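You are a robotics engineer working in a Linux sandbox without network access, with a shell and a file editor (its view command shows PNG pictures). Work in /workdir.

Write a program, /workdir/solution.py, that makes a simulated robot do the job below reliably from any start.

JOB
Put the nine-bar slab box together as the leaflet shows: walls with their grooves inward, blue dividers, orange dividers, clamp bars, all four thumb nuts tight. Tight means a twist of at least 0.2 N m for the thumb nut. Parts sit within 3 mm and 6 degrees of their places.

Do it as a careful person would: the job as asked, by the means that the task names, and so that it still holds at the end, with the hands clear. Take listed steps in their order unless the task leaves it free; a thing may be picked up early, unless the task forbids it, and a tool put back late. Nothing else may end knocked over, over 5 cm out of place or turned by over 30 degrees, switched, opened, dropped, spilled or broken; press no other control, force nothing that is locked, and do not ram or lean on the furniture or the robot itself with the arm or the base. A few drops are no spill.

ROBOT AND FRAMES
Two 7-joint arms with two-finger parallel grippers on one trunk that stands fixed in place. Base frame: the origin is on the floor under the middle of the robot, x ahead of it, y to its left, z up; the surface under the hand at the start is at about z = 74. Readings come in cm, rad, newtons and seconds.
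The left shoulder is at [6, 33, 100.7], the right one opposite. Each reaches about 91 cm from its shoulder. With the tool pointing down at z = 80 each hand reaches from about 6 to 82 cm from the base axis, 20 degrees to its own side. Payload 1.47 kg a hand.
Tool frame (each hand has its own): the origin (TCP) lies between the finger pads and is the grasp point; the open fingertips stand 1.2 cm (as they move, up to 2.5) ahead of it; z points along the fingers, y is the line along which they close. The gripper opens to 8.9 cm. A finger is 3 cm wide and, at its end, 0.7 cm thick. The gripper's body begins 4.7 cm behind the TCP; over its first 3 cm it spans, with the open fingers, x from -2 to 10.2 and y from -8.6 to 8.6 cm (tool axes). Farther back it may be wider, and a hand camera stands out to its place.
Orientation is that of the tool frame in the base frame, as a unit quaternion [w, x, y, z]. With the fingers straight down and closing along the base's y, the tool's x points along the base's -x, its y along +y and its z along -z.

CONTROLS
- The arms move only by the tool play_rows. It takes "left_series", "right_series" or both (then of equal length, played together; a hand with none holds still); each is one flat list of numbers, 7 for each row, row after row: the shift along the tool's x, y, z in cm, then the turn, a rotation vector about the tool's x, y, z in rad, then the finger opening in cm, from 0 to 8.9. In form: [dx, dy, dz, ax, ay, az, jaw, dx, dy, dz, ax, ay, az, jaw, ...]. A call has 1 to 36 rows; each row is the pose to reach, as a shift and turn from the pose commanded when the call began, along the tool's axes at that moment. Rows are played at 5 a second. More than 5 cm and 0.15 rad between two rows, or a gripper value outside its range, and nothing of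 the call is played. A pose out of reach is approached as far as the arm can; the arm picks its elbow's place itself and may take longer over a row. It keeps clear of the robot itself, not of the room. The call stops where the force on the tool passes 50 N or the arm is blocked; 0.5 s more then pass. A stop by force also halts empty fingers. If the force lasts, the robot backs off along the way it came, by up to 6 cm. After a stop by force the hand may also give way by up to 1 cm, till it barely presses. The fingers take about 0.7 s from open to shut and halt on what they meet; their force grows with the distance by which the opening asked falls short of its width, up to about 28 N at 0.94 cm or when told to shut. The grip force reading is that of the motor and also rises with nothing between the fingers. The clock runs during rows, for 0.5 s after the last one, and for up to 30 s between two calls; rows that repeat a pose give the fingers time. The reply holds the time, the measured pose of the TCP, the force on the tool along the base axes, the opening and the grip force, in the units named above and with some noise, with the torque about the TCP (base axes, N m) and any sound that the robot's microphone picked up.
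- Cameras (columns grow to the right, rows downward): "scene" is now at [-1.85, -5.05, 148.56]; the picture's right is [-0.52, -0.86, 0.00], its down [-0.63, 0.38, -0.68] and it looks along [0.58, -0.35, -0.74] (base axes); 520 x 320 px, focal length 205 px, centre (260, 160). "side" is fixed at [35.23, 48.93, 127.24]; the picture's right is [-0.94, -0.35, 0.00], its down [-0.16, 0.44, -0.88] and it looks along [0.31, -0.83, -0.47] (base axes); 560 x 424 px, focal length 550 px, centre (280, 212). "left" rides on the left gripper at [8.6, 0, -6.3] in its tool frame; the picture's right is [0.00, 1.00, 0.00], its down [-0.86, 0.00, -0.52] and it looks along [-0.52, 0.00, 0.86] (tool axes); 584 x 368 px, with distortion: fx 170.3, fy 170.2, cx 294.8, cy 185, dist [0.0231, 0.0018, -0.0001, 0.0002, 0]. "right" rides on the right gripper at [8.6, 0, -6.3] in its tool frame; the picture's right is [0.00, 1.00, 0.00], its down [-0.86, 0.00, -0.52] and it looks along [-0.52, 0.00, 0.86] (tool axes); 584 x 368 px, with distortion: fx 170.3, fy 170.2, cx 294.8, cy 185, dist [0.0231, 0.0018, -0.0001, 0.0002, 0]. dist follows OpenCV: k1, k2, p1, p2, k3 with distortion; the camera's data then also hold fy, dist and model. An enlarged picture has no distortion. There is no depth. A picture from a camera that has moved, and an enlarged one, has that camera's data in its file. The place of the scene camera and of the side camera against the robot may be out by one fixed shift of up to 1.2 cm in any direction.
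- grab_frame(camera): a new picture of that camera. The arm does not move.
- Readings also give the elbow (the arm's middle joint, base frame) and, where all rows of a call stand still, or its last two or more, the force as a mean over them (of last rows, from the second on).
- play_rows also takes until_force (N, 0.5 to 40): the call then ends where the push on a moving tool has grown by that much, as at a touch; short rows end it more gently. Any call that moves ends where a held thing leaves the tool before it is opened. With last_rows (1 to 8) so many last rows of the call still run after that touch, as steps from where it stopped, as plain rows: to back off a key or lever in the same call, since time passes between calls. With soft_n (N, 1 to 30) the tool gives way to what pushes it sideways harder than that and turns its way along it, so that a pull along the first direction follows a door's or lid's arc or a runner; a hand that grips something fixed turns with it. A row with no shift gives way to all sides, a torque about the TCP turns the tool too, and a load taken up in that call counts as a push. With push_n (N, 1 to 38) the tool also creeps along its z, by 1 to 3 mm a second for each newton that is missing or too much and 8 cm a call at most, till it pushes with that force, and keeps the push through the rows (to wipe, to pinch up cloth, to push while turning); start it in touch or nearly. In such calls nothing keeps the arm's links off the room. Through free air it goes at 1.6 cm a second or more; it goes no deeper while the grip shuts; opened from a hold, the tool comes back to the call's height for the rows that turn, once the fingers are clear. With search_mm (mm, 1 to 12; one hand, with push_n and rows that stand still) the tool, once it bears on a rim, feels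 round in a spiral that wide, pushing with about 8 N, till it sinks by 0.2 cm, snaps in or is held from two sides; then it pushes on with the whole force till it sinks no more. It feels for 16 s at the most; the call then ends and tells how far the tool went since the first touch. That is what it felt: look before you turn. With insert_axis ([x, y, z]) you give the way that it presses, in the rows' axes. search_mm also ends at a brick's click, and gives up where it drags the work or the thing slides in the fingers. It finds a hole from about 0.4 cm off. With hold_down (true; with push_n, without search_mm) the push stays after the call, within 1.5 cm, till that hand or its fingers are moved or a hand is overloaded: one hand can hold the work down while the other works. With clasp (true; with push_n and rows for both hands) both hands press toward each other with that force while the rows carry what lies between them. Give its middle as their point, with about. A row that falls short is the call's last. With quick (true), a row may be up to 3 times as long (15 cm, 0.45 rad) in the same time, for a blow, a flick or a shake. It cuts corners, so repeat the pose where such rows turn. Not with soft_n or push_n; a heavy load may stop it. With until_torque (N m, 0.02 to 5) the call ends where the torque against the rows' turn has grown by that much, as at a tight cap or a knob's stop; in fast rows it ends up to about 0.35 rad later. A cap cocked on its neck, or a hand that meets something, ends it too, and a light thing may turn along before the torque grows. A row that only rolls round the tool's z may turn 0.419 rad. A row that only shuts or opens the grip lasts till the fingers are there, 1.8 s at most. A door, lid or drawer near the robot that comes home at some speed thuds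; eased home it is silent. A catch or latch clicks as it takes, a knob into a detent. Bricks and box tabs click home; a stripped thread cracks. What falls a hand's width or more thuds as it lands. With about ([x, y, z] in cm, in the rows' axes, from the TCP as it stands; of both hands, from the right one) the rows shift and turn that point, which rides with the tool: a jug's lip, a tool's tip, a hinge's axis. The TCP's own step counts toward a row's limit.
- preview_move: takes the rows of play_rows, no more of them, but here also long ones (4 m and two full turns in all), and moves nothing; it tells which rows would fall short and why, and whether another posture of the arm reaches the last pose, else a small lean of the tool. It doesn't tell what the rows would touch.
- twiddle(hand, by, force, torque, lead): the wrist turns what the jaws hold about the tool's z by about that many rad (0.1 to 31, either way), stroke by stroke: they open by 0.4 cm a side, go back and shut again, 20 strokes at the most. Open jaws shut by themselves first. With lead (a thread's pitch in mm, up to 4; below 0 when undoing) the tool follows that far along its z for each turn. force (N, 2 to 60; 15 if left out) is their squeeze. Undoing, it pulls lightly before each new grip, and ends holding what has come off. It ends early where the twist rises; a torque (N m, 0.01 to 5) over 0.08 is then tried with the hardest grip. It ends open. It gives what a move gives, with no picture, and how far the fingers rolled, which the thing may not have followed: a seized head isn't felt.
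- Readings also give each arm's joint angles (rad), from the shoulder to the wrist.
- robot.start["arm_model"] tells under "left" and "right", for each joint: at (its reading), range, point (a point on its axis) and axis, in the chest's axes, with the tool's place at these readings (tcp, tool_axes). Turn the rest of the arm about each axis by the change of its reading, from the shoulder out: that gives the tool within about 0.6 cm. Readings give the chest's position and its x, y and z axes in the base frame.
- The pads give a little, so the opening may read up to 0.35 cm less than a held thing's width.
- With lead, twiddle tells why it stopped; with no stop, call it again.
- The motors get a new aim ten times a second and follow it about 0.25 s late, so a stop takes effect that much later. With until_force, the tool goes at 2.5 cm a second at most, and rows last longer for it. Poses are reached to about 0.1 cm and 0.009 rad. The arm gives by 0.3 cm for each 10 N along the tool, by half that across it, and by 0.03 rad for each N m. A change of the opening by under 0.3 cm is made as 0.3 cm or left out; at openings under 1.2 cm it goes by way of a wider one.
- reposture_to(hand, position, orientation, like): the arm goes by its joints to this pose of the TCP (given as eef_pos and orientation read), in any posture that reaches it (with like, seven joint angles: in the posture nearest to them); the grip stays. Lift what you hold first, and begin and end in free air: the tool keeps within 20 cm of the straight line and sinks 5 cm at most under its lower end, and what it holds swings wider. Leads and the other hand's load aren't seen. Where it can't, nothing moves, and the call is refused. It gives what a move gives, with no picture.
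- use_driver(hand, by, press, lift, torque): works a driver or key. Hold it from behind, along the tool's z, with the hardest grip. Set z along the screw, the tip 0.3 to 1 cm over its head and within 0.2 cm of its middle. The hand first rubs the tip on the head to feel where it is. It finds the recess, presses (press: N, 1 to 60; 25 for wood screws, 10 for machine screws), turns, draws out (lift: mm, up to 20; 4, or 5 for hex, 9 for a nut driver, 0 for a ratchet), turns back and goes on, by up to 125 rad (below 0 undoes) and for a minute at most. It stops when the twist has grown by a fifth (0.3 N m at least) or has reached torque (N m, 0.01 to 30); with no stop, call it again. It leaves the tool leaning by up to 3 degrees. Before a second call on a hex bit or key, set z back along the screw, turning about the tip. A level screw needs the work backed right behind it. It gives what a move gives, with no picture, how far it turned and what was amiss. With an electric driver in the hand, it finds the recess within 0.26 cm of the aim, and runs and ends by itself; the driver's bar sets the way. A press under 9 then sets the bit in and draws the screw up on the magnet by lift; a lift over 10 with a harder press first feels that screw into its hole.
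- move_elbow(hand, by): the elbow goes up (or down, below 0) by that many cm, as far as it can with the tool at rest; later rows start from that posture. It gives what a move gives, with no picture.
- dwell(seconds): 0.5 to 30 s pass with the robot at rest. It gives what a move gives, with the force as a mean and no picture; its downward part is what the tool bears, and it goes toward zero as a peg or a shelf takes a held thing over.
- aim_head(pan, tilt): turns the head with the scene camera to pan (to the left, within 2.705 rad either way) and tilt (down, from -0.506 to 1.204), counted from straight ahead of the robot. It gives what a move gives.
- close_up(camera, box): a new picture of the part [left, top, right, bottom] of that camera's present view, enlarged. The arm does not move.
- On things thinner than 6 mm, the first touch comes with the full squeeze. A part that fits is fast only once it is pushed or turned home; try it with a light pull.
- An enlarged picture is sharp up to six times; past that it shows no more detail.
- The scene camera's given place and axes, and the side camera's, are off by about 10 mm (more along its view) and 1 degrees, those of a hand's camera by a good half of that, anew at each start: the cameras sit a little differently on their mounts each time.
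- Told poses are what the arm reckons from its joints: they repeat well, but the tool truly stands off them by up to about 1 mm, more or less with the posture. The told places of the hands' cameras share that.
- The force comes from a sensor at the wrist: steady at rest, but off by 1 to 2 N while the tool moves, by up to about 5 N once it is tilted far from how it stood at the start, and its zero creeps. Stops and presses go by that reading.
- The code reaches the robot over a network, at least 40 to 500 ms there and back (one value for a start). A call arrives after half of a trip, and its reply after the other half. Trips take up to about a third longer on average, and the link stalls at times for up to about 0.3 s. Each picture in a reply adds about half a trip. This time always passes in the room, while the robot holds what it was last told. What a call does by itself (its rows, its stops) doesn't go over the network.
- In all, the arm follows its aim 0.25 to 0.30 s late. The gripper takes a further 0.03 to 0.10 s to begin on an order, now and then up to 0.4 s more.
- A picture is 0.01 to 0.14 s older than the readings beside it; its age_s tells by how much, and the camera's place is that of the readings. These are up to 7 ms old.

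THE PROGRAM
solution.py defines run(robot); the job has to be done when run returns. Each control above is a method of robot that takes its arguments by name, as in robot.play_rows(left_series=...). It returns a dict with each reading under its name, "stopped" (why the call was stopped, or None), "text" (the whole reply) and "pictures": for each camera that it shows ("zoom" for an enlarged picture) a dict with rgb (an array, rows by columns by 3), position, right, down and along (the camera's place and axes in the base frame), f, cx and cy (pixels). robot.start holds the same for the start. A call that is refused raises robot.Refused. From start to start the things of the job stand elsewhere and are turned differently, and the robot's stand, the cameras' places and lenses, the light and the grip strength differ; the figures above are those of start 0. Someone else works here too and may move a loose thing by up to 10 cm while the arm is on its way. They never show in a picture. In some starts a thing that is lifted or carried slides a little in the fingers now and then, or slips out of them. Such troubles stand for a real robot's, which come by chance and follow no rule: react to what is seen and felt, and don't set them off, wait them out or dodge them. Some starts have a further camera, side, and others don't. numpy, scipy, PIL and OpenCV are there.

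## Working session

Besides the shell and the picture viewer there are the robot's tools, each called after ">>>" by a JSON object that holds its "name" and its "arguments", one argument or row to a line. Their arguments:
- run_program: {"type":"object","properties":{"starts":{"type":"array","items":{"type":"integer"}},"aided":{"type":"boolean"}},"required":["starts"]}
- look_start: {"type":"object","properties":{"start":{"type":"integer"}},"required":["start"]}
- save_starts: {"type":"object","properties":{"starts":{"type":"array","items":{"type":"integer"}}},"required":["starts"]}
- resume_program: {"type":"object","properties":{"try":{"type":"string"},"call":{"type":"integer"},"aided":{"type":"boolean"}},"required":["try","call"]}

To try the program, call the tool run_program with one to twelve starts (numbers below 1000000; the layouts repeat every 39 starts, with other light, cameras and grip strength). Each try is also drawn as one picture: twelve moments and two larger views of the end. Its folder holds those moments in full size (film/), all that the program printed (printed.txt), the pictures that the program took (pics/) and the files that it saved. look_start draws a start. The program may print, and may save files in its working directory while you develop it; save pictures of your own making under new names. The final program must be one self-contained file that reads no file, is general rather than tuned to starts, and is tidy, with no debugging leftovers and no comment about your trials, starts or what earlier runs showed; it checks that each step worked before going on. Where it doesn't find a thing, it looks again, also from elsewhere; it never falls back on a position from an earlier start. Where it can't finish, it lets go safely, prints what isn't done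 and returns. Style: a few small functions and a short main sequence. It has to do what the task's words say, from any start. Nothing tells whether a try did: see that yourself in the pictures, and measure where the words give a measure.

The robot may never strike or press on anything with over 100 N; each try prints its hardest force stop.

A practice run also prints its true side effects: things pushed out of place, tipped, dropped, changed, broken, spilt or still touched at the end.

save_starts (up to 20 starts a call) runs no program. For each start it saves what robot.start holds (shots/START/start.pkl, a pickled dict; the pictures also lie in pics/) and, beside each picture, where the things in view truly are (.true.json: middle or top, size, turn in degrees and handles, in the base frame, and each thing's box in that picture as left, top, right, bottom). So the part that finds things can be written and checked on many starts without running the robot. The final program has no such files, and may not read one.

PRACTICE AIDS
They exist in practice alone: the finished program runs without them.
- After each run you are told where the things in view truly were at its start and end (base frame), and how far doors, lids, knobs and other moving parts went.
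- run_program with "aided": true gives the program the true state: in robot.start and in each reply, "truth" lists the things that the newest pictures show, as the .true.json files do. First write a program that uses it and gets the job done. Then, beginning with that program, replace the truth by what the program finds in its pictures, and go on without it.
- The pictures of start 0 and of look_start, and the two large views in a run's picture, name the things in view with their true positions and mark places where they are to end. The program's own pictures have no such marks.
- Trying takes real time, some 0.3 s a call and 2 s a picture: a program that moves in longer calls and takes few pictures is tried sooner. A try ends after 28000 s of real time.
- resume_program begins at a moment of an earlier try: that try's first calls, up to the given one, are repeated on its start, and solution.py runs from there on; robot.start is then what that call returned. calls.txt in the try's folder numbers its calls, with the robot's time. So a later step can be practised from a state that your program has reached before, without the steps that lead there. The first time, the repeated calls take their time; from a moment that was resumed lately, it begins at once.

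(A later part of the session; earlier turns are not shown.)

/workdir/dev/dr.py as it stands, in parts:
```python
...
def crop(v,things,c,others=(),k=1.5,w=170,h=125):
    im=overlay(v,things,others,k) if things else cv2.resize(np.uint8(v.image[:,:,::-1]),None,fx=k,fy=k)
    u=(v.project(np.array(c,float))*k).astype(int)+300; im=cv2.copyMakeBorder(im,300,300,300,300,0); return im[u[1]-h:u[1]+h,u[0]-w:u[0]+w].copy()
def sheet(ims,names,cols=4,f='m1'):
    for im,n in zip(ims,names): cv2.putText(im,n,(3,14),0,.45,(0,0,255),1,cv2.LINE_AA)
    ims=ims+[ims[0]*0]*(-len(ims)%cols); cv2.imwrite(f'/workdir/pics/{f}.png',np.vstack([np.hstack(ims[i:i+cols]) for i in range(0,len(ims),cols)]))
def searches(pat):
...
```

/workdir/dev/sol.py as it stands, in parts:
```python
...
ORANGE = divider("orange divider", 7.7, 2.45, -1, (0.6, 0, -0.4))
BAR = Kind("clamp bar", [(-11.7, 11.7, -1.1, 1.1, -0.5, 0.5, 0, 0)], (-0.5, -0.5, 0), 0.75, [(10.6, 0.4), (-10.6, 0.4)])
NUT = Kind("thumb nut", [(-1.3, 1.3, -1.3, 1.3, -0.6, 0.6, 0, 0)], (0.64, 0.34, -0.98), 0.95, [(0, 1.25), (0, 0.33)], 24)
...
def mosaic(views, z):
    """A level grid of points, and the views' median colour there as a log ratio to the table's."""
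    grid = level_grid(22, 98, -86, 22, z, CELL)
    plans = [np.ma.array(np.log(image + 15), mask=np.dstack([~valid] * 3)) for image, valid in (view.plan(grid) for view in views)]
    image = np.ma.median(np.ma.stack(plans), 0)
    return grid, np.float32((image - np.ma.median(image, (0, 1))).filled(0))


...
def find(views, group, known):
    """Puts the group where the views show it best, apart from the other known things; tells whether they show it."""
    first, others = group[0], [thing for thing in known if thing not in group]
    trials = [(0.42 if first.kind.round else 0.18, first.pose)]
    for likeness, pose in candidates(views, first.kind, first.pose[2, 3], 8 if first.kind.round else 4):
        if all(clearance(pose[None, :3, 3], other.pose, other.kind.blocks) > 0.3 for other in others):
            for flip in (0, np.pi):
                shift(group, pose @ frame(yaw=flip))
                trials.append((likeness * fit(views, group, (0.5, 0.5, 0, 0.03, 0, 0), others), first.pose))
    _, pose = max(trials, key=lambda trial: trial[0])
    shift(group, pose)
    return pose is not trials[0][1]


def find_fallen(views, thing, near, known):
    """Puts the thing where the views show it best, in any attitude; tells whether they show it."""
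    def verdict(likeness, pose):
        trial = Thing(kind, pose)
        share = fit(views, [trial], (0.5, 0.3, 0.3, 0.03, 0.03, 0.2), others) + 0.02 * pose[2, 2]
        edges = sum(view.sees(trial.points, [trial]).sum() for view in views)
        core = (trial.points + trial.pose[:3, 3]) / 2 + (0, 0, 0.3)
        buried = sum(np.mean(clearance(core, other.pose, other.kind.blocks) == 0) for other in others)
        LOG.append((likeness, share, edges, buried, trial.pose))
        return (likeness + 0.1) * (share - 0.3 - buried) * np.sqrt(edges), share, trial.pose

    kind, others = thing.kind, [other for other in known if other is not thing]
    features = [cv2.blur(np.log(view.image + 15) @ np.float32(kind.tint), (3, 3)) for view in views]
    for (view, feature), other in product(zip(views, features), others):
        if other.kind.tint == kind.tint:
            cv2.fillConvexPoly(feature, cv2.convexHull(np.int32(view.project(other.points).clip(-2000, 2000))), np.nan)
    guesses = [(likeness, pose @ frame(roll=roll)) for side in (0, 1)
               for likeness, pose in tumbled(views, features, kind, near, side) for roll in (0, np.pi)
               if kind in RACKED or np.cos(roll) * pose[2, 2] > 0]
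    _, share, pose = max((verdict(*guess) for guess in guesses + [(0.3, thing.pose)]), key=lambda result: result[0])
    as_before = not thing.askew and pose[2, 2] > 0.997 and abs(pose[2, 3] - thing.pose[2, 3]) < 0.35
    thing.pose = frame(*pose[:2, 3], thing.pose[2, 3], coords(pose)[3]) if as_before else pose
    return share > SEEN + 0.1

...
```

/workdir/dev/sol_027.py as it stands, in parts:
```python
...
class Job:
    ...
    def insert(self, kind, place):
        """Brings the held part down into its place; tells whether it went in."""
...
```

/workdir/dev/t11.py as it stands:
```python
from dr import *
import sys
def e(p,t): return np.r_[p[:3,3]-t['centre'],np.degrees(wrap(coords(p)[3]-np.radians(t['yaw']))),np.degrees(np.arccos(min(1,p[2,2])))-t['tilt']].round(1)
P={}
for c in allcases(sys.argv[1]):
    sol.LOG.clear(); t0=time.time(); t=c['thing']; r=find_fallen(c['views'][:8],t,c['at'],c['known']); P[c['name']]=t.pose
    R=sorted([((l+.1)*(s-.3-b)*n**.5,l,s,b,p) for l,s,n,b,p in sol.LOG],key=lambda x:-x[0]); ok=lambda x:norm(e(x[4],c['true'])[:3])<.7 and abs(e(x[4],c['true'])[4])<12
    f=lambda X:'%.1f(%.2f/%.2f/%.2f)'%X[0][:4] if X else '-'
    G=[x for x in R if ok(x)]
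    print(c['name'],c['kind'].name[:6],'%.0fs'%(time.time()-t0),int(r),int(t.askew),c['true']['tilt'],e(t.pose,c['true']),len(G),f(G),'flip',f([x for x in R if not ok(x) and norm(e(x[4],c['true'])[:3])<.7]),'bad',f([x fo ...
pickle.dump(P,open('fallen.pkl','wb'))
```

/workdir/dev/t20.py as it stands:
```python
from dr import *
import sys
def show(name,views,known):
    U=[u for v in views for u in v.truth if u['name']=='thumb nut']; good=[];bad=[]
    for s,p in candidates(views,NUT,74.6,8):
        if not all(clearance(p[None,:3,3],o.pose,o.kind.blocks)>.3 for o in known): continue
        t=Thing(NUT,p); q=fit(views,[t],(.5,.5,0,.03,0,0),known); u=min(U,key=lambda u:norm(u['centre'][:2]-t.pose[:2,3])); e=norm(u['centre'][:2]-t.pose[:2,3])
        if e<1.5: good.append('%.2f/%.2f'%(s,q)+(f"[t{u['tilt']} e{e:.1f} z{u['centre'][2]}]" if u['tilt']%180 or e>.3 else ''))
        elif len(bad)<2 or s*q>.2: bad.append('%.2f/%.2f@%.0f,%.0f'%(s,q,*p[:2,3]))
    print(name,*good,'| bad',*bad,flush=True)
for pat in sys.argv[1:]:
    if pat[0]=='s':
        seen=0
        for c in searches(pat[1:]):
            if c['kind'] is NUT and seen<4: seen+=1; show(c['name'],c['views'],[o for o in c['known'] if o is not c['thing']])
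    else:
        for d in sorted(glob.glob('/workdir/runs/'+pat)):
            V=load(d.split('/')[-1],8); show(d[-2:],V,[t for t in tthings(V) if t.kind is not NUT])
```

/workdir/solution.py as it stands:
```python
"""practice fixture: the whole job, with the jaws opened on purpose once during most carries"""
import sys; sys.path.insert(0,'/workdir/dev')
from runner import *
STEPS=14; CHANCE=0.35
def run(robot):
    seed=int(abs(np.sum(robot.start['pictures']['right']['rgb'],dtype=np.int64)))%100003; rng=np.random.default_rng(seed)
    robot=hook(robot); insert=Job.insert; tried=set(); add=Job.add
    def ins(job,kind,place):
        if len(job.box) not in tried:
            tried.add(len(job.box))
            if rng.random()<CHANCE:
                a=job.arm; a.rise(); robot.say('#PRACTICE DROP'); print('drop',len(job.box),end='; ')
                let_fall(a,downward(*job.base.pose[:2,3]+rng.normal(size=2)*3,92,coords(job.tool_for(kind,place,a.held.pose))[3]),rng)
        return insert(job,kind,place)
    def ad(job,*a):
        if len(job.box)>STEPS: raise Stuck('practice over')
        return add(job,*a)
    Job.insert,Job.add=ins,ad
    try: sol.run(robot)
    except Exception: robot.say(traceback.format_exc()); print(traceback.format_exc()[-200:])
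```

```bash
cd /workdir/dev; export OMP_NUM_THREADS=1 OPENBLAS_NUM_THREADS=1; sed -i 's/(0.42 if first.kind.round/(0.34 if first.kind.round/' sol.py; sed -i 's/^    sol.LOG.clear()/    if c["kind"] is NUT: continue\n    sol.LOG.clear()/' t11.py
(timeout 560 python3 t11.py '027_start5[89]' > /tmp/a.txt 2>&1 & timeout 560 python3 t11.py '027_start6[12]' > /tmp/b.txt 2>&1; wait); cat /tmp/a.txt /tmp/b.txt | grep -v calib | tail -40
```

```text
27.58_164 short  12s 1 0 0 [-0.  -0.1  0.   0.   0. ] 6 10.9(0.56/0.82/0.00) flip 7.8(0.56/0.69/0.00) bad 6.7(0.43/0.72/0.00)
27.58_321 blue d 12s 1 0 0 [-0.1  0.  -0.1 -0.1  0. ] 9 6.7(0.33/0.80/0.00) flip 5.9(0.33/0.73/0.00) bad 3.6(0.27/0.61/0.00)
27.58_481 clamp  7s 1 0 0 [ 0.1 -0.  -0.   0.   0. ] 7 12.2(0.55/0.92/0.00) flip 6.7(0.34/0.81/0.00) bad 4.3(0.37/0.59/0.00)
27.59_108 long w 6s 1 1 90 [ 0.   0.   0.  -0.  -3.8] 6 13.3(0.69/0.84/0.00) flip - bad 2.7(0.42/0.46/0.00)
27.59_285 short  6s 1 1 124 [-0.  -0.   0.1  0.1 -3.1] 5 10.3(0.64/0.78/0.00) flip 6.5(0.63/0.55/0.00) bad 1.4(0.43/0.43/0.05)
27.59_333 short  7s 1 1 124 [-0.1 -0.   0.1 -0.6 -3.4] 4 8.8(0.61/0.71/0.00) flip 6.0(0.61/0.54/0.00) bad 2.4(0.30/0.50/0.00)
27.59_450 short  4s 1 1 64 [ 0.1 -0.1  0.   0.2 -0.2] 4 13.4(0.66/0.80/0.00) flip 11.0(0.66/0.80/0.00) bad 3.2(0.41/0.51/0.00)
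27.59_497 short  5s 1 1 64 [ 0.1 -0.   0.1 -0.2 -0.8] 6 13.4(0.66/0.80/0.00) flip 11.4(0.66/0.82/0.00) bad 2.5(0.43/0.44/0.00)
27.59_544 short  4s 1 1 62 [ 0.  -0.1  0.1  0.   0.4] 3 13.5(0.66/0.81/0.00) flip 11.5(0.66/0.82/0.00) bad 4.3(0.38/0.56/0.00)
27.59_591 short  5s 1 1 62 [ 0.  -0.   0.   0.1  0. ] 3 13.4(0.66/0.80/0.00) flip 11.1(0.66/0.80/0.00) bad 3.5(0.38/0.56/0.00)
27.59_638 short  4s 1 1 62 [ 0.  -0.1  0.1 -0.2  0.4] 4 13.2(0.66/0.80/0.00) flip 11.1(0.67/0.80/0.00) bad 3.0(0.39/0.48/0.00)
27.59_791 blue d 9s 1 0 0 [-0.  0. -0.  0.  0.] 5 3.6(0.30/0.66/0.07) flip 3.5(0.29/0.60/0.01) bad 1.9(0.28/0.44/0.00)
27.59_913 orange 5s 1 1 90 [ 0.   0.   0.1 -0.6  3.1] 7 7.3(0.47/0.67/0.00) flip - bad 2.2(0.36/0.43/0.00)
27.59_983 orange 8s 0 1 90 [ 0.  -0.1  0.2 -0.1  2.2] 14 1.7(0.34/0.41/0.00) flip - bad -0.3(0.12/0.25/0.00)
27.61_124 long w 13s 1 1 0 [-0.  -0.  -0.1  0.2  0.6] 7 12.9(0.66/0.78/0.00) flip 9.7(0.66/0.69/0.00) bad 5.6(0.48/0.61/0.00)
27.62_84 long w 4s 1 1 90 [ 0.  -0.   0.1 -0.1  0.7] 4 15.9(0.71/0.84/0.00) flip - bad 1.2(0.47/0.55/0.19)
27.62_223 long w 11s 1 1 0 [ 0.1  0.  -0.   0.2  0.8] 5 11.8(0.64/0.74/0.00) flip 9.1(0.64/0.67/0.00) bad 6.2(0.44/0.61/0.00)
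27.62_400 blue d 15s 1 1 90 [ 0.  -0.   0.1 -0.3  1.5] 4 14.2(0.60/0.82/0.00) flip -0.3(0.27/0.32/0.05) bad 3.7(0.34/0.52/0.00)
27.62_519 blue d 13s 1 1 94 [-0.   0.   0.1 -0.4  1.8] 10 10.4(0.51/0.77/0.00) flip - bad 4.4(0.31/0.59/0.00)
27.62_637 orange 4s 1 1 90 [ 0.  -0.   0.1  0.2  0.7] 6 12.1(0.59/0.78/0.00) flip - bad 3.3(0.28/0.58/0.00)
27.62_756 orange 4s 1 1 90 [ 0.1 -0.   0.1 -0.1  1.7] 6 9.8(0.52/0.75/0.00) flip - bad 2.5(0.25/0.64/0.11)
27.62_799 orange 5s 1 1 90 [ 0.1 -0.1  0.1 -0.4  0.7] 2 10.3(0.56/0.74/0.00) flip -0.4(0.30/0.32/0.06) bad 2.4(0.22/0.62/0.07)
27.62_1018 clamp  6s 1 1 92 [  -0.7    1.3   -0.3 -179.8   -2.9] 0 - flip - bad 5.0(0.39/0.63/0.00)
27.62_1094 clamp  5s 1 1 0 [   0.1    0.    -0.2 -179.7    5.1] 2 8.8(0.42/0.83/0.00) flip - bad 4.8(0.39/0.65/0.06)
27.62_1141 clamp  5s 1 1 0 [  0.1  -0.1  -0.3 179.6  21.1] 0 - flip 11.2(0.61/0.78/0.00) bad 5.3(0.42/0.64/0.03)
```

```bash
cd /workdir; sed -i 's/return share > SEEN + 0.1/return share > SEEN/' dev/sol.py; dev/es 027_start62 'add clamp' | sed 's/clamp bar//' | head -32
```

```text
1190:#add  [0 -8.5 6.1 0 0 0]
1198: #fit   q=0.89 at [40.02 -40 74.5 -56.51]  true [40.0, -40.0, 74.5] -56.0 0
1207:#PRACTICE DROP
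1208:908 play_ p=[43.97,-38.05,89.97] a=-60.9,0.1,-0.2 F=[-0.1,-1.0,0.0] g=3.36 heard: thud
1242: #find   True at [41.12 -39.36 74.5 -61.27] 2.9s
1243: #find_fallen  True at [41.06 -39.39 74.2 -61.57 0.55 -17.87] 
1252: #fit   q=0.87 at [41.07 -39.4 74.5 -61.44]  
1276: #fit   q=0.89 at [40.09 -39.95 74.5 -56.39]  true [40.1, -39.9, 74.5] -56.0 180
1324:#add  [0 8.5 6.1 0 0 0]
1334: #fit   q=0.86 at [42.58 -13.65 74.5 107.82]  true [42.6, -13.6, 74.5] -72.0 0
1343:1012 repos p=[65.29,-20.91,92.37] a=-49.8,0.3,-0.0 F=[0.4,1.0,-0.1] g=0.0 stopped (right hand): the held thing left the tool
1375: #find   True at [61.8 10.84 74.5 2.09] 3.0s
1376: #find_fallen  True at [65.36 -18.95 81.23 -57.76 -4.51 -89.14] true [66.1, -20.2, 81.5] 122.0 92
1385: #fit   q=0.71 at [65.54 -19.29 81.29 -58.03]  true [66.1, -20.2, 81.5] 122.0 92
1395:#turn_upright @[65.5 -19.3 81.3 -58.]
1428: #fit   q=0.83 at [42.92 -7.93 74.5 -100.05]  true [42.9, -7.9, 74.5] 80.0 0
1437:1088 repos p=[68.73,-25.26,93.06] a=-80.7,-0.1,-0.1 F=[0.3,-0.1,0.2] g=0.0 stopped (right hand): the held thing left the tool
1469: #find   True at [61.75 10.88 74.5 -177.8] 3.1s
1470: #find_fallen  True at [69.77 -25.97 80.54 98.3 -0.05 -5.1] true [69.7, -26.0, 80.7] -82.0 0
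1479: #fit   q=0.87 at [69.72 -26.05 80.54 98.27]  true [69.7, -26.0, 80.7] -82.0 0
1486:#grasp raised Lost [69.72 -26.05 80.54 98.27 -0.56 -6.59]
1487:#drag_clear @[69.7 -26.1 80.5 98.3] [69.7 -27.59 82.66 -81.73 0.56 -173.41]
1527: #find   True at [61.88 10.79 74.5 2.54] 3.0s
1528: #find_fallen  True at [67.63 -26.25 80.37 99.62 -0.71 -21.06] true [67.5, -26.2, 80.7] -80.0 0
1537: #fit   q=0.76 at [67.59 -26.23 80.68 99.86]  true [67.5, -26.2, 80.7] -80.0 0
1561: #fit   q=0.84 at [46.58 -27.93 74.5 101.53]  true [46.6, -27.9, 74.5] -78.0 0
1607:#add thumb nut [10.6 -8.5 7.2 0 0 0]
1615: #fit thumb nut  q=0.87 at [52.08 -0.96 74.6 -69.8]  true [52.1, -0.9, 74.6] -141.0 0
1624:#PRACTICE DROP
1625:1233 play_ p=[54.99,-7.86,90.05] a=29.2,-0.1,0.1 F=[0.3,-0.2,0.5] g=3.81 heard: thud
1660: #find thumb nut  True at [52.18 -1.01 74.6 -179.95] 0.9s
1669: #fit thumb nut  q=0.76 at [53.1 -8.87 74.6 0.03]  true [53.1, -8.8, 74.6] 54.0 0
```

```bash
cd /workdir; W=170 dev/lg 027_start62 1480 1496 | sed -E 's/ T=\[[^]]*\]//'; dev/es 027_start62 'add long' | grep -v '#fit' | head -42 | cut -c1-150
```

```text
#grasp clamp bar@[69.7 -26.1 80.5 98.3] [69.7 -27.59 82.66 -81.73 0.56 -173.41]
1125 repos p=[68.89,-27.68,89.5] a=-81.5,-0.4,6.5 F=[-0.1,0.0,0.0] g=1.41
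1126 play_ p=[68.9,-27.71,89.49] a=-81.5,-0.4,6.5 F=[-0.1,-0.1,0.0] g=3.6
1127 play_ p=[68.98,-27.7,88.64] a=-81.5,-0.3,6.5 F=[-0.3,-0.3,0.3] g=3.6
1128 play_ p=[69.68,-27.61,83.41] a=-81.5,-0.2,6.6 F=[-0.1,-0.5,1.0] g=3.6 stopped in row 13 (right hand): the force on the tool changed by as much a
 #lower -> 0.75 [69.7 -27.59 82.66 -81.73 0.56 -173.41]
#grasp raised Lost [69.72 -26.05 80.54 98.27 -0.56 -6.59]
#drag_clear clamp bar@[69.7 -26.1 80.5 98.3] [69.7 -27.59 82.66 -81.73 0.56 -173.41]
1129 play_ p=[69.64,-27.61,83.36] a=-81.5,-0.2,6.6 F=[0.3,-0.7,0.3] g=5.01
1130 play_ p=[69.61,-27.57,89.41] a=-81.5,-0.2,6.6 F=[0.3,-0.8,0.3] g=5.01
1131 repos p=[69.93,-27.58,89.51] a=-81.6,-0.5,0.2 F=[0.5,-0.5,0.8] g=5.01
1132 play_ p=[69.91,-27.55,89.49] a=-81.6,-0.6,0.1 F=[0.2,-0.3,0.7] g=0.0
1133 play_ p=[69.94,-27.5,88.16] a=-81.6,-0.6,0.1 F=[0.3,-0.6,0.2] g=0.0
1134 play_ p=[69.9,-27.51,83.59] a=-81.6,-0.6,0.1 F=[0.3,-0.3,1.3] g=0.0 stopped in row 12 (right hand): the force on the tool changed by as much as wa
 #lower -> 1.46 [69.94 -27.55 82.13 -81.73 0.56 180]
1135 play_ p=[67.04,-27.95,83.6] a=-81.6,-0.4,0.3 F=[1.7,-0.1,3.6] g=0.0
1136 play_ p=[43.97,39.61,105.98] a=0.1,-0.0,0.0 F=[-0.4,-0.3,-0.4] g=6.84
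88:#add long wall [0 7.8 3.1 0 0 0]
109:78 repos p=[66.01,-26.47,93.43] a=-81.6,0.5,0.6 F=[0.8,-0.5,0.4] g=0.0 heard: thud | stopped (right hand): the held thing left the tool
141: #find_fallen long wall True at [64.92 -26.64 75.94 96.93 -0.25 -90.71] true [64.9, -26.6, 75.8] 97.0 90
161:#turn_upright long wall@[64.9 -26.7 75.9 97.1]
244:#slide_box long wall@[62.1 -30.1 77.7 98.2] -5.90
269:#add long wall [0 -7.8 3.1 180 0 0]
287:#PRACTICE DROP
288:215 play_ p=[67.3,-29.83,91.77] a=-72.8,-0.1,0.2 F=[1.2,-0.3,0.0] g=2.43 heard: thud
322: #find_fallen long wall True at [67.89 -26.89 77.66 -63.78 0.06 0.82] true [67.8, -26.9, 77.7] -64.0 0
404:#add short wall [9.9 0 3.1 -90 0 0]
459:#add short wall [-9.9 0 3.1 90 0 0]
514:#add blue divider [0 2.45 3.05 0 0 0]
532:#PRACTICE DROP
567: #find_fallen blue divider True at [73.63 -45.53 76.58 -166.26 0.61 91.53] true [73.6, -45.5, 76.5] -166.0 90
587:#turn_upright blue divider@[73.6 -45.6 76.8 -166.2]
670:#add blue divider [0 -2.45 3.05 0 0 0]
688:#PRACTICE DROP
723: #find_fallen blue divider True at [58.48 -9.5 76.17 -33.43 -5.35 95.86] true [58.5, -9.5, 76.1] -33.0 94
743:#turn_upright blue divider@[58.5 -9.5 76.2 -33.5]
825:#add orange divider [3.15 0 3.05 90 0 0]
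843:#PRACTICE DROP
878: #find_fallen orange divider True at [69.12 -50.33 76.59 169.16 0.52 90.69] true [69.1, -50.3, 76.5] 169.0 90
898:#turn_upright orange divider@[69.2 -50.3 76.7 169.1]
980:#add orange divider [-3.15 0 3.05 90 0 0]
998:#PRACTICE DROP
1034: #find_fallen orange divider True at [66.68 -8.52 76.65 14.88 -0.74 91.68] true [66.6, -8.5, 76.5] 15.0 90
1054:#turn_upright orange divider@[66.6 -8.5 76.8 14.9]
1055:793 repos p=[68.06,-8.09,93.59] a=14.6,0.1,-0.2 F=[-0.1,-0.6,0.0] g=0.0 heard: thud | stopped (right hand): the held thing left the tool
1056:#turn_upright raised Lost [66.62 -8.47 92.21 14.59 -0.08 89.76]
1057:#set_down raised Lost [66.62 -8.47 92.21 14.59 -0.08 89.76]
1089: #find_fallen orange divider True at [65.77 -8.47 76.31 0.61 15.23 90.77] true [65.7, -8.4, 76.2] 1.0 90
1109:#turn_upright orange divider@[65.7 -8.5 76.3 0.5]
1190:#add clamp bar [0 -8.5 6.1 0 0 0]
1207:#PRACTICE DROP
1208:908 play_ p=[43.97,-38.05,89.97] a=-60.9,0.1,-0.2 F=[-0.1,-1.0,0.0] g=3.36 heard: thud
1242: #find clamp bar  True at [41.12 -39.36 74.5 -61.27] 2.9s
1243: #find_fallen clamp bar True at [41.06 -39.39 74.2 -61.57 0.55 -17.87] 
1324:#add clamp bar [0 8.5 6.1 0 0 0]
1343:1012 repos p=[65.29,-20.91,92.37] a=-49.8,0.3,-0.0 F=[0.4,1.0,-0.1] g=0.0 stopped (right hand): the held thing left the tool
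1375: #find clamp bar  True at [61.8 10.84 74.5 2.09] 3.0s
1376: #find_fallen clamp bar True at [65.36 -18.95 81.23 -57.76 -4.51 -89.14] true [66.1, -20.2, 81.5] 122.0 92
1395:#turn_upright clamp bar@[65.5 -19.3 81.3 -58.]
```

```bash
cd /workdir; python3 -c "
import sys; sys.path.insert(0,'dev'); import drops2"; python3 -m pyflakes dev/sol.py 2>&1 | head; grep -n 'tool_for\|insert' dev/sol.py; cp dev/drops2.py solution.py
```

```text
python3.13: No module named pyflakes
```

>>> {"name": "run_program", "arguments": {
  "starts": [63,64,65,67,68,69],
  "aided": true
}}

```text
start 63: the program ran to its end; ended at 2815 s after 1892 calls; force stops 0; side effects: none; picture: runs/028_start63/film.png
truly, at the start (base frame, cm): slab box base middle [69.6, -29.0, 78.1], turned -94.0 degrees; long wall middle [68.9, -11.7, 77.1], turned 0.0 degrees; long wall middle [68.9, -45.1, 77.1], turned -180.0 degrees; short wall middle [68.9, -7.4, 77.1], turned 0.0 degrees; short wall middle [68.9, -49.4, 77.1], turned -180.0 degrees; blue divider middle [68.9, -3.4, 77.1], turned 0.0 degrees; blue divider middle [68.9, -53.4, 77.1], turned -180.0 degrees; orange divider middle [68.9, 0.1, 77.1], turned 0.0 degrees; orange divider middle [68.9, -56.9, 77.1], turned -180.0 degrees; clamp bar middle [38.0, -17.7, 74.5], turned 102.0 degrees; clamp bar middle [55.2, -34.9, 74.5], turned -84.0 degrees; thumb nut middle [40.4, -1.3, 74.6], turned -12.0 degrees; thumb nut middle [48.2, -21.8, 74.6], turned -158.0 degrees; thumb nut middle [48.8, -61.2, 74.6], turned -28.0 degrees; thumb nut middle [50.5, -52.4, 74.6], turned -56.0 degrees; green soap strip middle [54.9, 9.8, 74.7], turned 0.0 degrees
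truly, at the end (base frame, cm): slab box base middle [69.3, -29.6, 78.1], turned -100.0 degrees; long wall middle [77.0, -30.9, 77.7], turned -100.0 degrees; long wall middle [61.6, -28.3, 77.7], turned 80.0 degrees; short wall middle [70.9, -19.8, 77.7], turned -10.0 degrees; short wall middle [67.7, -39.4, 77.7], turned 171.0 degrees; blue divider middle [71.6, -30.0, 77.7], turned 81.0 degrees; blue divider middle [66.9, -29.2, 77.7], turned -99.0 degrees; orange divider middle [68.7, -32.6, 77.7], turned -10.0 degrees; orange divider middle [69.7, -26.6, 77.7], turned 171.0 degrees; clamp bar middle [77.7, -31.1, 80.7], turned 81.0 degrees; clamp bar middle [61.0, -28.2, 80.7], turned 80.0 degrees; thumb nut middle [79.4, -20.5, 81.8], turned -70.0 degrees; thumb nut middle [59.1, -38.6, 81.8], turned 30.0 degrees; thumb nut middle [62.7, -17.7, 81.8], turned 0.0 degrees; thumb nut middle [75.9, -41.4, 81.8], turned 87.0 degrees; green soap strip middle [54.9, 40.3, 74.7], turned -1.0 degrees
drop 2; drop 3; drop 4; drop 6; drop 7; drop 8; drop 10; drop 11; drop 13;

start 64: the program ran to its end; ended at 743 s after 503 calls; force stops 0; side effects: none; picture: runs/028_start64/film.png
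truly, at the start (base frame, cm): slab box base middle [75.9, -34.9, 78.1], turned -94.0 degrees; long wall middle [73.9, -16.7, 77.1], turned 0.0 degrees; long wall middle [73.9, -50.1, 77.1], turned -180.0 degrees; short wall middle [73.9, -12.4, 77.1], turned 0.0 degrees; short wall middle [73.9, -54.4, 77.1], turned -180.0 degrees; blue divider middle [73.9, -8.4, 77.1], turned 0.0 degrees; blue divider middle [73.9, -58.4, 77.1], turned -180.0 degrees; orange divider middle [73.9, -4.9, 77.1], turned 0.0 degrees; orange divider middle [73.9, -61.9, 77.1], turned -180.0 degrees; clamp bar middle [61.7, -36.2, 74.5], turned -86.0 degrees; clamp bar middle [56.6, -38.3, 74.5], turned -93.0 degrees; thumb nut middle [59.0, -12.3, 74.6], turned -64.0 degrees; thumb nut middle [50.6, -11.4, 74.6], turned 87.0 degrees; thumb nut middle [47.5, -28.0, 74.6], turned 126.0 degrees; thumb nut middle [51.9, -39.2, 74.6], turned 92.0 degrees; green soap strip middle [59.9, 35.3, 74.7], turned -1.0 degrees
truly, at the end (base frame, cm): slab box base middle [64.8, -34.6, 78.1], turned -94.0 degrees; long wall middle [57.0, -34.1, 77.7], turned 86.0 degrees; long wall middle [72.6, -35.1, 77.7], turned -94.0 degrees; short wall middle [65.5, -24.7, 77.7], turned -4.0 degrees; short wall middle [64.2, -44.5, 77.7], turned 176.0 degrees; blue divider middle [62.4, -34.4, 77.7], turned 86.0 degrees; blue divider middle [67.2, -34.7, 77.7], turned -94.0 degrees; orange divider middle [65.0, -31.4, 77.7], turned -4.0 degrees; orange divider middle [45.8, -6.7, 76.5], turned -88.0 degrees; clamp bar middle [46.0, -46.1, 74.5], turned -63.0 degrees; clamp bar middle [37.0, -46.1, 74.5], turned -68.0 degrees; thumb nut middle [59.0, -12.3, 74.6], turned -64.0 degrees; thumb nut middle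 [50.6, -11.4, 74.6], turned 87.0 degrees; thumb nut middle [47.5, -28.0, 74.6], turned 126.0 degrees; thumb nut middle [40.1, -25.0, 74.6], turned 106.0 degrees; green soap strip middle [59.9, 35.3, 74.7], turned -1.0 degrees
drop 8; Stopped: it found no way there; nothing moved. Not fitted: orange divider, clamp bar, clamp bar, thumb nut, thumb nut, thumb nut, thumb nut

start 65: the program ran to its end; ended at 1139 s after 646 calls; force stops 0; side effects: none; picture: runs/028_start65/film.png
truly, at the start (base frame, cm): slab box base middle [70.8, -27.7, 78.1], turned -90.0 degrees; long wall middle [68.9, -11.7, 77.1], turned 0.0 degrees; long wall middle [68.9, -45.1, 77.1], turned -180.0 degrees; short wall middle [68.9, -7.4, 77.1], turned 0.0 degrees; short wall middle [68.9, -49.4, 77.1], turned -180.0 degrees; blue divider middle [68.9, -3.4, 77.1], turned 0.0 degrees; blue divider middle [68.9, -53.4, 77.1], turned -180.0 degrees; orange divider middle [68.9, 0.1, 77.1], turned 0.0 degrees; orange divider middle [68.9, -56.9, 77.1], turned -180.0 degrees; clamp bar middle [44.3, -48.9, 74.5], turned 14.0 degrees; clamp bar middle [46.8, -31.7, 74.5], turned -154.0 degrees; thumb nut middle [51.5, -9.7, 74.6], turned -11.0 degrees; thumb nut middle [48.8, -19.7, 74.6], turned -175.0 degrees; thumb nut middle [62.4, -68.3, 74.6], turned 160.0 degrees; thumb nut middle [84.7, -57.0, 74.6], turned 77.0 degrees; green soap strip middle [54.9, 9.8, 74.7], turned 0.0 degrees
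truly, at the end (base frame, cm): slab box base middle [70.8, -27.4, 78.1], turned -89.0 degrees; long wall middle [68.9, -11.7, 77.1], turned 0.0 degrees; long wall middle [75.5, -41.5, 75.9], turned -180.0 degrees; short wall middle [68.9, -7.4, 77.1], turned 0.0 degrees; short wall middle [68.5, -49.4, 77.1], turned -180.0 degrees; blue divider middle [68.9, -3.4, 77.1], turned 0.0 degrees; blue divider middle [68.9, -53.4, 77.1], turned -180.0 degrees; orange divider middle [68.9, 0.1, 77.1], turned 0.0 degrees; orange divider middle [68.9, -56.8, 77.1], turned -180.0 degrees; clamp bar middle [44.3, -48.9, 74.5], turned 14.0 degrees; clamp bar middle [40.0, -30.9, 74.5], turned -87.0 degrees; thumb nut middle [51.5, -9.7, 74.6], turned -11.0 degrees; thumb nut middle [48.8, -19.7, 74.6], turned -175.0 degrees; thumb nut middle [62.4, -68.3, 74.6], turned 160.0 degrees; thumb nut middle [84.7, -57.0, 74.6], turned 77.0 degrees; green soap strip middle [54.9, 40.3, 74.7], turned -1.0 degrees
drop 1; Stopped: one long wall could not be brought to its place. Not fitted: long wall, long wall, short wall, short wall, blue divider, blue divider, orange divider, orange divider, clamp bar, clamp bar, thumb nut, thumb nut, thumb nut, thumb nut

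start 67: the program ran to its end; ended at 2815 s after 1483 calls; force stops 0; side effects: none; picture: runs/028_start67/film.png
truly, at the start (base frame, cm): slab box base middle [70.0, -28.7, 78.1], turned -94.0 degrees; long wall middle [68.9, -11.7, 77.1], turned 0.0 degrees; long wall middle [68.9, -45.1, 77.1], turned -180.0 degrees; short wall middle [68.9, -7.4, 77.1], turned 0.0 degrees; short wall middle [68.9, -49.4, 77.1], turned -180.0 degrees; blue divider middle [68.9, -3.4, 77.1], turned 0.0 degrees; blue divider middle [68.9, -53.4, 77.1], turned -180.0 degrees; orange divider middle [68.9, 0.1, 77.1], turned 0.0 degrees; orange divider middle [68.9, -56.9, 77.1], turned -180.0 degrees; clamp bar middle [43.1, -3.7, 74.5], turned 118.0 degrees; clamp bar middle [39.9, -36.6, 74.5], turned -57.0 degrees; thumb nut middle [53.9, -22.1, 74.6], turned -33.0 degrees; thumb nut middle [54.1, -14.5, 74.6], turned 128.0 degrees; thumb nut middle [44.8, -51.8, 74.6], turned -100.0 degrees; thumb nut middle [50.7, -45.7, 74.6], turned 90.0 degrees; green soap strip middle [54.9, 9.8, 74.7], turned 0.0 degrees
truly, at the end (base frame, cm): slab box base middle [63.4, -28.6, 78.1], turned -93.0 degrees; long wall middle [71.3, -29.0, 77.7], turned -93.0 degrees; long wall middle [55.6, -28.1, 77.7], turned 87.0 degrees; short wall middle [64.1, -18.7, 77.7], turned -3.0 degrees; short wall middle [62.9, -38.5, 77.7], turned 176.0 degrees; blue divider middle [65.9, -28.7, 77.7], turned 87.0 degrees; blue divider middle [61.1, -28.4, 77.7], turned -93.0 degrees; orange divider middle [63.3, -31.7, 77.7], turned -3.0 degrees; orange divider middle [63.7, -25.4, 77.7], turned 177.0 degrees; clamp bar middle [55.0, -28.2, 80.7], turned 86.0 degrees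; clamp bar middle [72.0, -29.2, 80.7], turned 87.0 degrees; thumb nut middle [72.5, -18.5, 81.8], turned -41.0 degrees; thumb nut middle [48.7, -24.9, 75.3], turned -91.0 degrees; thumb nut middle [55.6, -17.5, 81.8], turned 2.0 degrees; thumb nut middle [71.3, -39.7, 81.8], turned 165.0 degrees; green soap strip middle [54.9, 40.3, 74.7], turned -1.0 degrees
drop 6; drop 7; drop 14; Stopped: one thumb nut can't be found. Not fitted: thumb nut

start 68: the program ran to its end; ended at 2147 s after 1440 calls; force stops 0; side effects: none; picture: runs/028_start68/film.png
truly, at the start (base frame, cm): slab box base middle [69.9, -35.1, 78.1], turned -83.0 degrees; long wall middle [68.9, -16.7, 77.1], turned 0.0 degrees; long wall middle [68.9, -50.1, 77.1], turned -180.0 degrees; short wall middle [68.9, -12.4, 77.1], turned 0.0 degrees; short wall middle [68.9, -54.4, 77.1], turned -180.0 degrees; blue divider middle [68.9, -8.4, 77.1], turned 0.0 degrees; blue divider middle [68.9, -58.4, 77.1], turned -180.0 degrees; orange divider middle [68.9, -4.9, 77.1], turned 0.0 degrees; orange divider middle [68.9, -61.9, 77.1], turned -180.0 degrees; clamp bar middle [54.4, -43.5, 74.5], turned -86.0 degrees; clamp bar middle [38.1, -43.7, 74.5], turned 90.0 degrees; thumb nut middle [53.6, -14.9, 74.6], turned -118.0 degrees; thumb nut middle [46.1, -34.1, 74.6], turned 27.0 degrees; thumb nut middle [51.4, -28.3, 74.6], turned 114.0 degrees; thumb nut middle [42.1, -27.3, 74.6], turned 11.0 degrees; green soap strip middle [54.9, 35.3, 74.7], turned -1.0 degrees
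truly, at the end (base frame, cm): slab box base middle [69.2, -35.1, 78.1], turned -84.0 degrees; long wall middle [61.4, -35.9, 77.7], turned 96.0 degrees; long wall middle [77.0, -34.3, 77.7], turned -84.0 degrees; short wall middle [68.3, -25.2, 77.7], turned 6.0 degrees; short wall middle [70.3, -44.9, 77.7], turned -174.0 degrees; blue divider middle [66.9, -35.3, 77.7], turned -84.0 degrees; blue divider middle [71.7, -34.8, 77.7], turned -84.0 degrees; orange divider middle [69.0, -31.9, 77.7], turned 6.0 degrees; orange divider middle [69.6, -38.2, 77.7], turned -174.0 degrees; clamp bar middle [77.8, -34.2, 80.7], turned -84.0 degrees; clamp bar middle [60.9, -36.0, 80.7], turned 96.0 degrees; thumb nut middle [76.6, -23.7, 81.8], turned -136.0 degrees; thumb nut middle [78.8, -44.8, 81.8], turned 85.0 degrees; thumb nut middle [61.8, -46.5, 81.8], turned -126.0 degrees; thumb nut middle [59.7, -25.5, 81.8], turned 37.0 degrees; green soap strip middle [54.9, 35.3, 74.7], turned -1.0 degrees
drop 1; drop 2; drop 4; drop 6; drop 9; drop 11;

start 69: the program ran to its end; ended at 2929 s after 1523 calls; force stops 0; side effects: none; picture: runs/028_start69/film.png
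truly, at the start (base frame, cm): slab box base middle [66.9, -27.7, 78.1], turned -94.0 degrees; long wall middle [68.9, -11.7, 77.1], turned 0.0 degrees; long wall middle [68.9, -45.1, 77.1], turned -180.0 degrees; short wall middle [68.9, -7.4, 77.1], turned 0.0 degrees; short wall middle [68.9, -49.4, 77.1], turned -180.0 degrees; blue divider middle [68.9, -3.4, 77.1], turned 0.0 degrees; blue divider middle [68.9, -53.4, 77.1], turned -180.0 degrees; orange divider middle [68.9, 0.1, 77.1], turned 0.0 degrees; orange divider middle [68.9, -56.9, 77.1], turned -180.0 degrees; clamp bar middle [38.5, -28.5, 74.5], turned 112.0 degrees; clamp bar middle [53.2, -53.2, 74.5], turned 92.0 degrees; thumb nut middle [54.0, -2.1, 74.6], turned 113.0 degrees; thumb nut middle [66.9, 6.0, 74.6], turned 154.0 degrees; thumb nut middle [51.4, -10.8, 74.6], turned -41.0 degrees; thumb nut middle [67.0, -63.6, 74.6], turned 17.0 degrees; green soap strip middle [54.9, 9.8, 74.7], turned 0.0 degrees
truly, at the end (base frame, cm): slab box base middle [66.7, -28.0, 78.1], turned -96.0 degrees; long wall middle [74.5, -28.8, 77.7], turned -96.0 degrees; long wall middle [58.9, -27.2, 77.7], turned 84.0 degrees; short wall middle [67.9, -18.1, 77.7], turned -6.0 degrees; short wall middle [65.7, -37.8, 77.7], turned 174.0 degrees; blue divider middle [69.2, -28.2, 77.7], turned -96.0 degrees; blue divider middle [64.4, -27.7, 77.7], turned -96.0 degrees; orange divider middle [66.4, -31.1, 77.7], turned -6.0 degrees; orange divider middle [67.1, -24.9, 77.7], turned 174.0 degrees; clamp bar middle [58.2, -27.1, 80.7], turned -96.0 degrees; clamp bar middle [75.3, -28.9, 80.7], turned -96.0 degrees; thumb nut middle [76.3, -18.4, 81.8], turned 72.0 degrees; thumb nut middle [57.1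, -37.5, 81.8], turned 32.0 degrees; thumb nut middle [59.5, -16.5, 81.8], turned -143.0 degrees; green soap strip middle [54.9, 40.3, 74.7], turned -1.0 degrees; yellow soap strip middle [54.9, 35.9, 74.7], turned 0.0 degrees
drop 2; drop 6; drop 8; drop 11;
```

```bash
cd /workdir; dev/es 028_start64 'PRACTICE' | cut -c1-230; W=330 dev/lg 028_start64 | grep -B6 REFUSED | sed -E 's/ F=.*g=/ g=/'; echo; dev/es 028_start65 'PRACTICE' | sed 's/long wall//' | grep -v '#fit' | head -14; echo;  dev/es 028_start67 'add thumb' | sed 's/thumb nut//' | tail -42 | cut -c1-130
```

```text
556:#PRACTICE DROP
591: #find_fallen orange divider True at [67.76 -46.97 76.25 175.32 -1.56 -168.25] true [67.9, -46.9, 76.5] 176.0 171
600: #fit orange divider  q=0.76 at [67.86 -46.91 76.29 175.95]  true [67.9, -46.9, 76.5] 176.0 171
601: #fit orange divider  q=0.69 at [67.99 -46.76 76.17 176.43]  true [67.9, -46.9, 76.5] 176.0 171
608:#grasp raised Lost [67.86 -46.91 76.29 175.95 0.11 -170.03]
609:#drag_clear orange divider@[67.9 -46.9 76.3 176.] [67.88 -46.54 78.41 -4.05 -0.11 170.03]
649: #find_fallen orange divider True at [67.72 -47.68 75.48 176.44 -0.88 143.27] true [67.8, -47.9, 76.2] 176.0 150
658: #fit orange divider  q=0.80 at [67.66 -47.79 75.96 176.08]  true [67.8, -47.9, 76.2] 176.0 150
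659: #fit orange divider  q=0.64 at [67.71 -47.74 75.69 175.68]  true [67.8, -47.9, 76.2] 176.0 150
668:#turn_upright orange divider@[67.7 -47.8 76. 176.1]
677:REFUSED reposture_to it found no way there; nothing moved {'hand': 'left', 'position': [45.977029712542816, 0.6090084143848662, 93.82225258096852], 'like': [0.20796320970990223, 0.3165468292541602
678:494 play_ p=[45.97,0.65,93.77] a=45.0,89.7,-135.0 F=[0.5,1.2,1.1] g=4.0 heard: thud
681:#turn_upright raised Refused it found no way there; nothing moved
683:#add raised Refused it found no way there; nothing moved
488 play_ p=[43.98,39.6,105.97] a=0.2,0.1,0.2 g=5.99
489 repos p=[46.0,7.63,93.75] a=63.4,89.7,-153.5 g=5.99
490 play_ p=[45.98,0.64,93.76] a=45.0,89.7,-135.0 g=5.99
491 play_ p=[45.99,0.65,93.77] a=45.0,89.7,-135.0 g=0.32
492 play_ p=[45.96,-10.01,96.0] a=90.0,-0.1,0.1 g=1.67
493 play_ p=[45.99,-10.03,108.02] a=90.0,-0.1,0.1 g=1.67
REFUSED reposture_to it found no way there; nothing moved {'hand': 'left', 'position': [45.977029712542816, 0.6090084143848662, 93.82225258096852], 'like': [0.20796320970990223, 0.3165468292541602, 0.0003374304220815638, 2.326472491145786, 1.7519671788629498, 1.4728695778080203, 0.4895982163536252], 'orientation': [0.49929253740

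84:#PRACTICE DROP
85:60 play_ p=[70.11,-41.14,89.6] a=-16.3,0.1,0.0 F=[0.1,-0.1,-0.3] g=2.44 heard: thud
119: #find_fallen  True at [66.93 -41.84 75.97 -179.91 -0.12 -50.7] true [66.9, -41.8, 76.0] -180.0 51
137:#grasp raised Lost [66.95 -41.82 75.97 -179.82 0.21 -50.63]
138:#drag_clear @[67. -41.8 76. -179.8] [66.84 -43.56 77.4 -10.99 -9.23 -128.44]
179: #find_fallen  True at [69.78 -41.83 76.01 -179.63 0.07 -51.08] true [69.8, -41.8, 76.0] -180.0 51
197:#grasp raised Lost [69.82 -41.82 75.92 -179.53 0.27 -50.82]
198:#drag_clear @[69.8 -41.8 75.9 -179.5] [69.67 -43.59 77.37 -15.34 -12.77 -127.36]
239: #find_fallen  True at [68.27 -41.82 76.03 -179.97 -0.13 -51.05] true [68.3, -41.8, 76.0] -180.0 51
257:#grasp raised Lost [68.3 -41.83 75.9 -179.77 0.2 -50.6]
258:#drag_clear @[68.3 -41.8 75.9 -179.8] [68.17 -43.58 77.34 -13.22 -11.01 -128.07]
299: #find_fallen  True at [71.22 -41.86 75.96 -179.98 0.16 -50.91] true [71.2, -41.8, 76.0] -180.0 51
317:#grasp raised Lost [71.21 -41.78 75.9 -179.97 0.96 -50.87]
318:#drag_clear @[71.2 -41.8 75.9 -180] [70.99 -43.58 77.36 -18.2 -15.14 -126.54]

1196:#add  [10.6 -8.5 7.2 0 0 0]
1206: #fit   q=0.58 at [40 -19.01 74.6 -172.54]  true [40.0, -19.0, 74.6] -24.0 0
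1233: #start_nut -> True
1237:#tighten [10.6 -8.5 7.2 0 0 0]
1304:#add  [10.6 8.5 7.2 0 0 0]
1312: #fit   q=0.75 at [44.74 -51.74 74.6 1.31]  true [44.8, -51.8, 74.6] -100.0 0
1320:1016 play_ p=[44.68,-51.73,86.39] a=-28.8,0.4,-0.0 F=[0.2,0.7,-2.0] g=0.0 stopped in row 6 (right hand): the held thing left 
1352: #find   True at [47.27 -51.41 74.6 -179.46] 0.7s
1361: #fit   q=0.71 at [47.27 -51.32 74.6 -178.96]  
1392: #start_nut -> False
1415: #start_nut -> False
1438: #start_nut -> False
1439:#turn_over @[47.3 -51.3 74.6 -179.]
1502: #fit   q=0.79 at [45.78 -63.79 74.6 172.07]  true [45.8, -63.8, 74.6] -37.0 0
1530: #start_nut -> True
1534:#tighten [10.6 8.5 7.2 0 0 0]
1601:#add  [-10.6 -8.5 7.2 0 0 0]
1609: #fit   q=0.68 at [50.68 -45.67 74.6 0.03]  true [50.7, -45.7, 74.6] 90.0 0
1633: #start_nut -> True
1637:#tighten [-10.6 -8.5 7.2 0 0 0]
1709:#add  [-10.6 8.5 7.2 0 0 0]
1719: #fit   q=0.61 at [46.03 -25.08 74.6 -138.98]  true [46.1, -25.1, 74.6] -6.0 0
1729:#PRACTICE DROP
1730:1355 play_ p=[46.93,-24.86,90.02] a=-3.2,0.0,-0.2 F=[0.4,0.4,-1.3] g=3.81 heard: thud
1764: #find   True at [46.65 -24.83 74.6 -0.23] 0.7s
1773: #fit   q=0.56 at [46.64 -24.76 74.6 -0.27]  true [46.7, -24.8, 74.6] -91.0 0
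1781:1399 play_ p=[46.56,-24.74,87.73] a=89.7,0.1,-0.2 F=[0.7,0.7,-1.6] g=0.0 stopped in row 7 (right hand): the held thing left t
1813: #find   False at [46.57 -24.72 74.6 0] 0.9s
1838: #find   False at [46.57 -24.72 74.6 0] 0.9s
1863: #find   False at [46.57 -24.72 74.6 0] 0.8s
1866:#add raised Stuck one  can't be found
```

```bash
cd /workdir/dev; export OMP_NUM_THREADS=1 OPENBLAS_NUM_THREADS=1; python3 t20.py s028_start67 028_start67 s028_start63 2>&1 | grep -v calib; python3 - <<'E'
from dr import *
c=list(searches('028_start67'))[-1]
ims=[crop(v,[],c['true']['centre'],k=4,w=150,h=120) for v in c['views']]
ims=[cv2.resize(i,(300,240)) if i.size else np.zeros((240,300,3),np.uint8) for i in ims]
grid,im=mosaic(c['views'],75.2); i,j=int((48.7-22)/CELL),int((86-24.9)/CELL)
ims.append(cv2.resize(np.uint8((np.exp(im)*90).clip(0,255))[i-40:i+40,j-50:j+50][::-1,::-1,::-1],(300,240)))
c=list(searches('028_start65'))[0]; ims.append(crop(c['views'][5],[],c['true']['centre'],k=1.5,w=150,h=120))
sheet(ims,['']*10,5)
E
```

```text
28.67_1363 0.79/0.73 | bad 0.66/0.14@76,-36 0.49/0.09@76,-18
28.67_1405 0.60/0.39[t90 e0.5 z75.3] | bad 0.63/0.16@76,-36 0.52/0.18@76,-18
67 0.87/0.81 0.86/0.65 0.84/0.73 0.79/0.69 | bad 0.49/0.29@64,1 0.45/0.32@64,-58
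28.63_1058 0.86/0.84 | bad
28.63_1106 0.86/0.82 | bad
28.63_1444 0.86/0.82 | bad 0.54/0.35@78,-20 0.53/0.33@77,-24
028_start65 calib 3.1s [-0.48  0.05  0.75] [ 0.28  0.11 -0.63]
```

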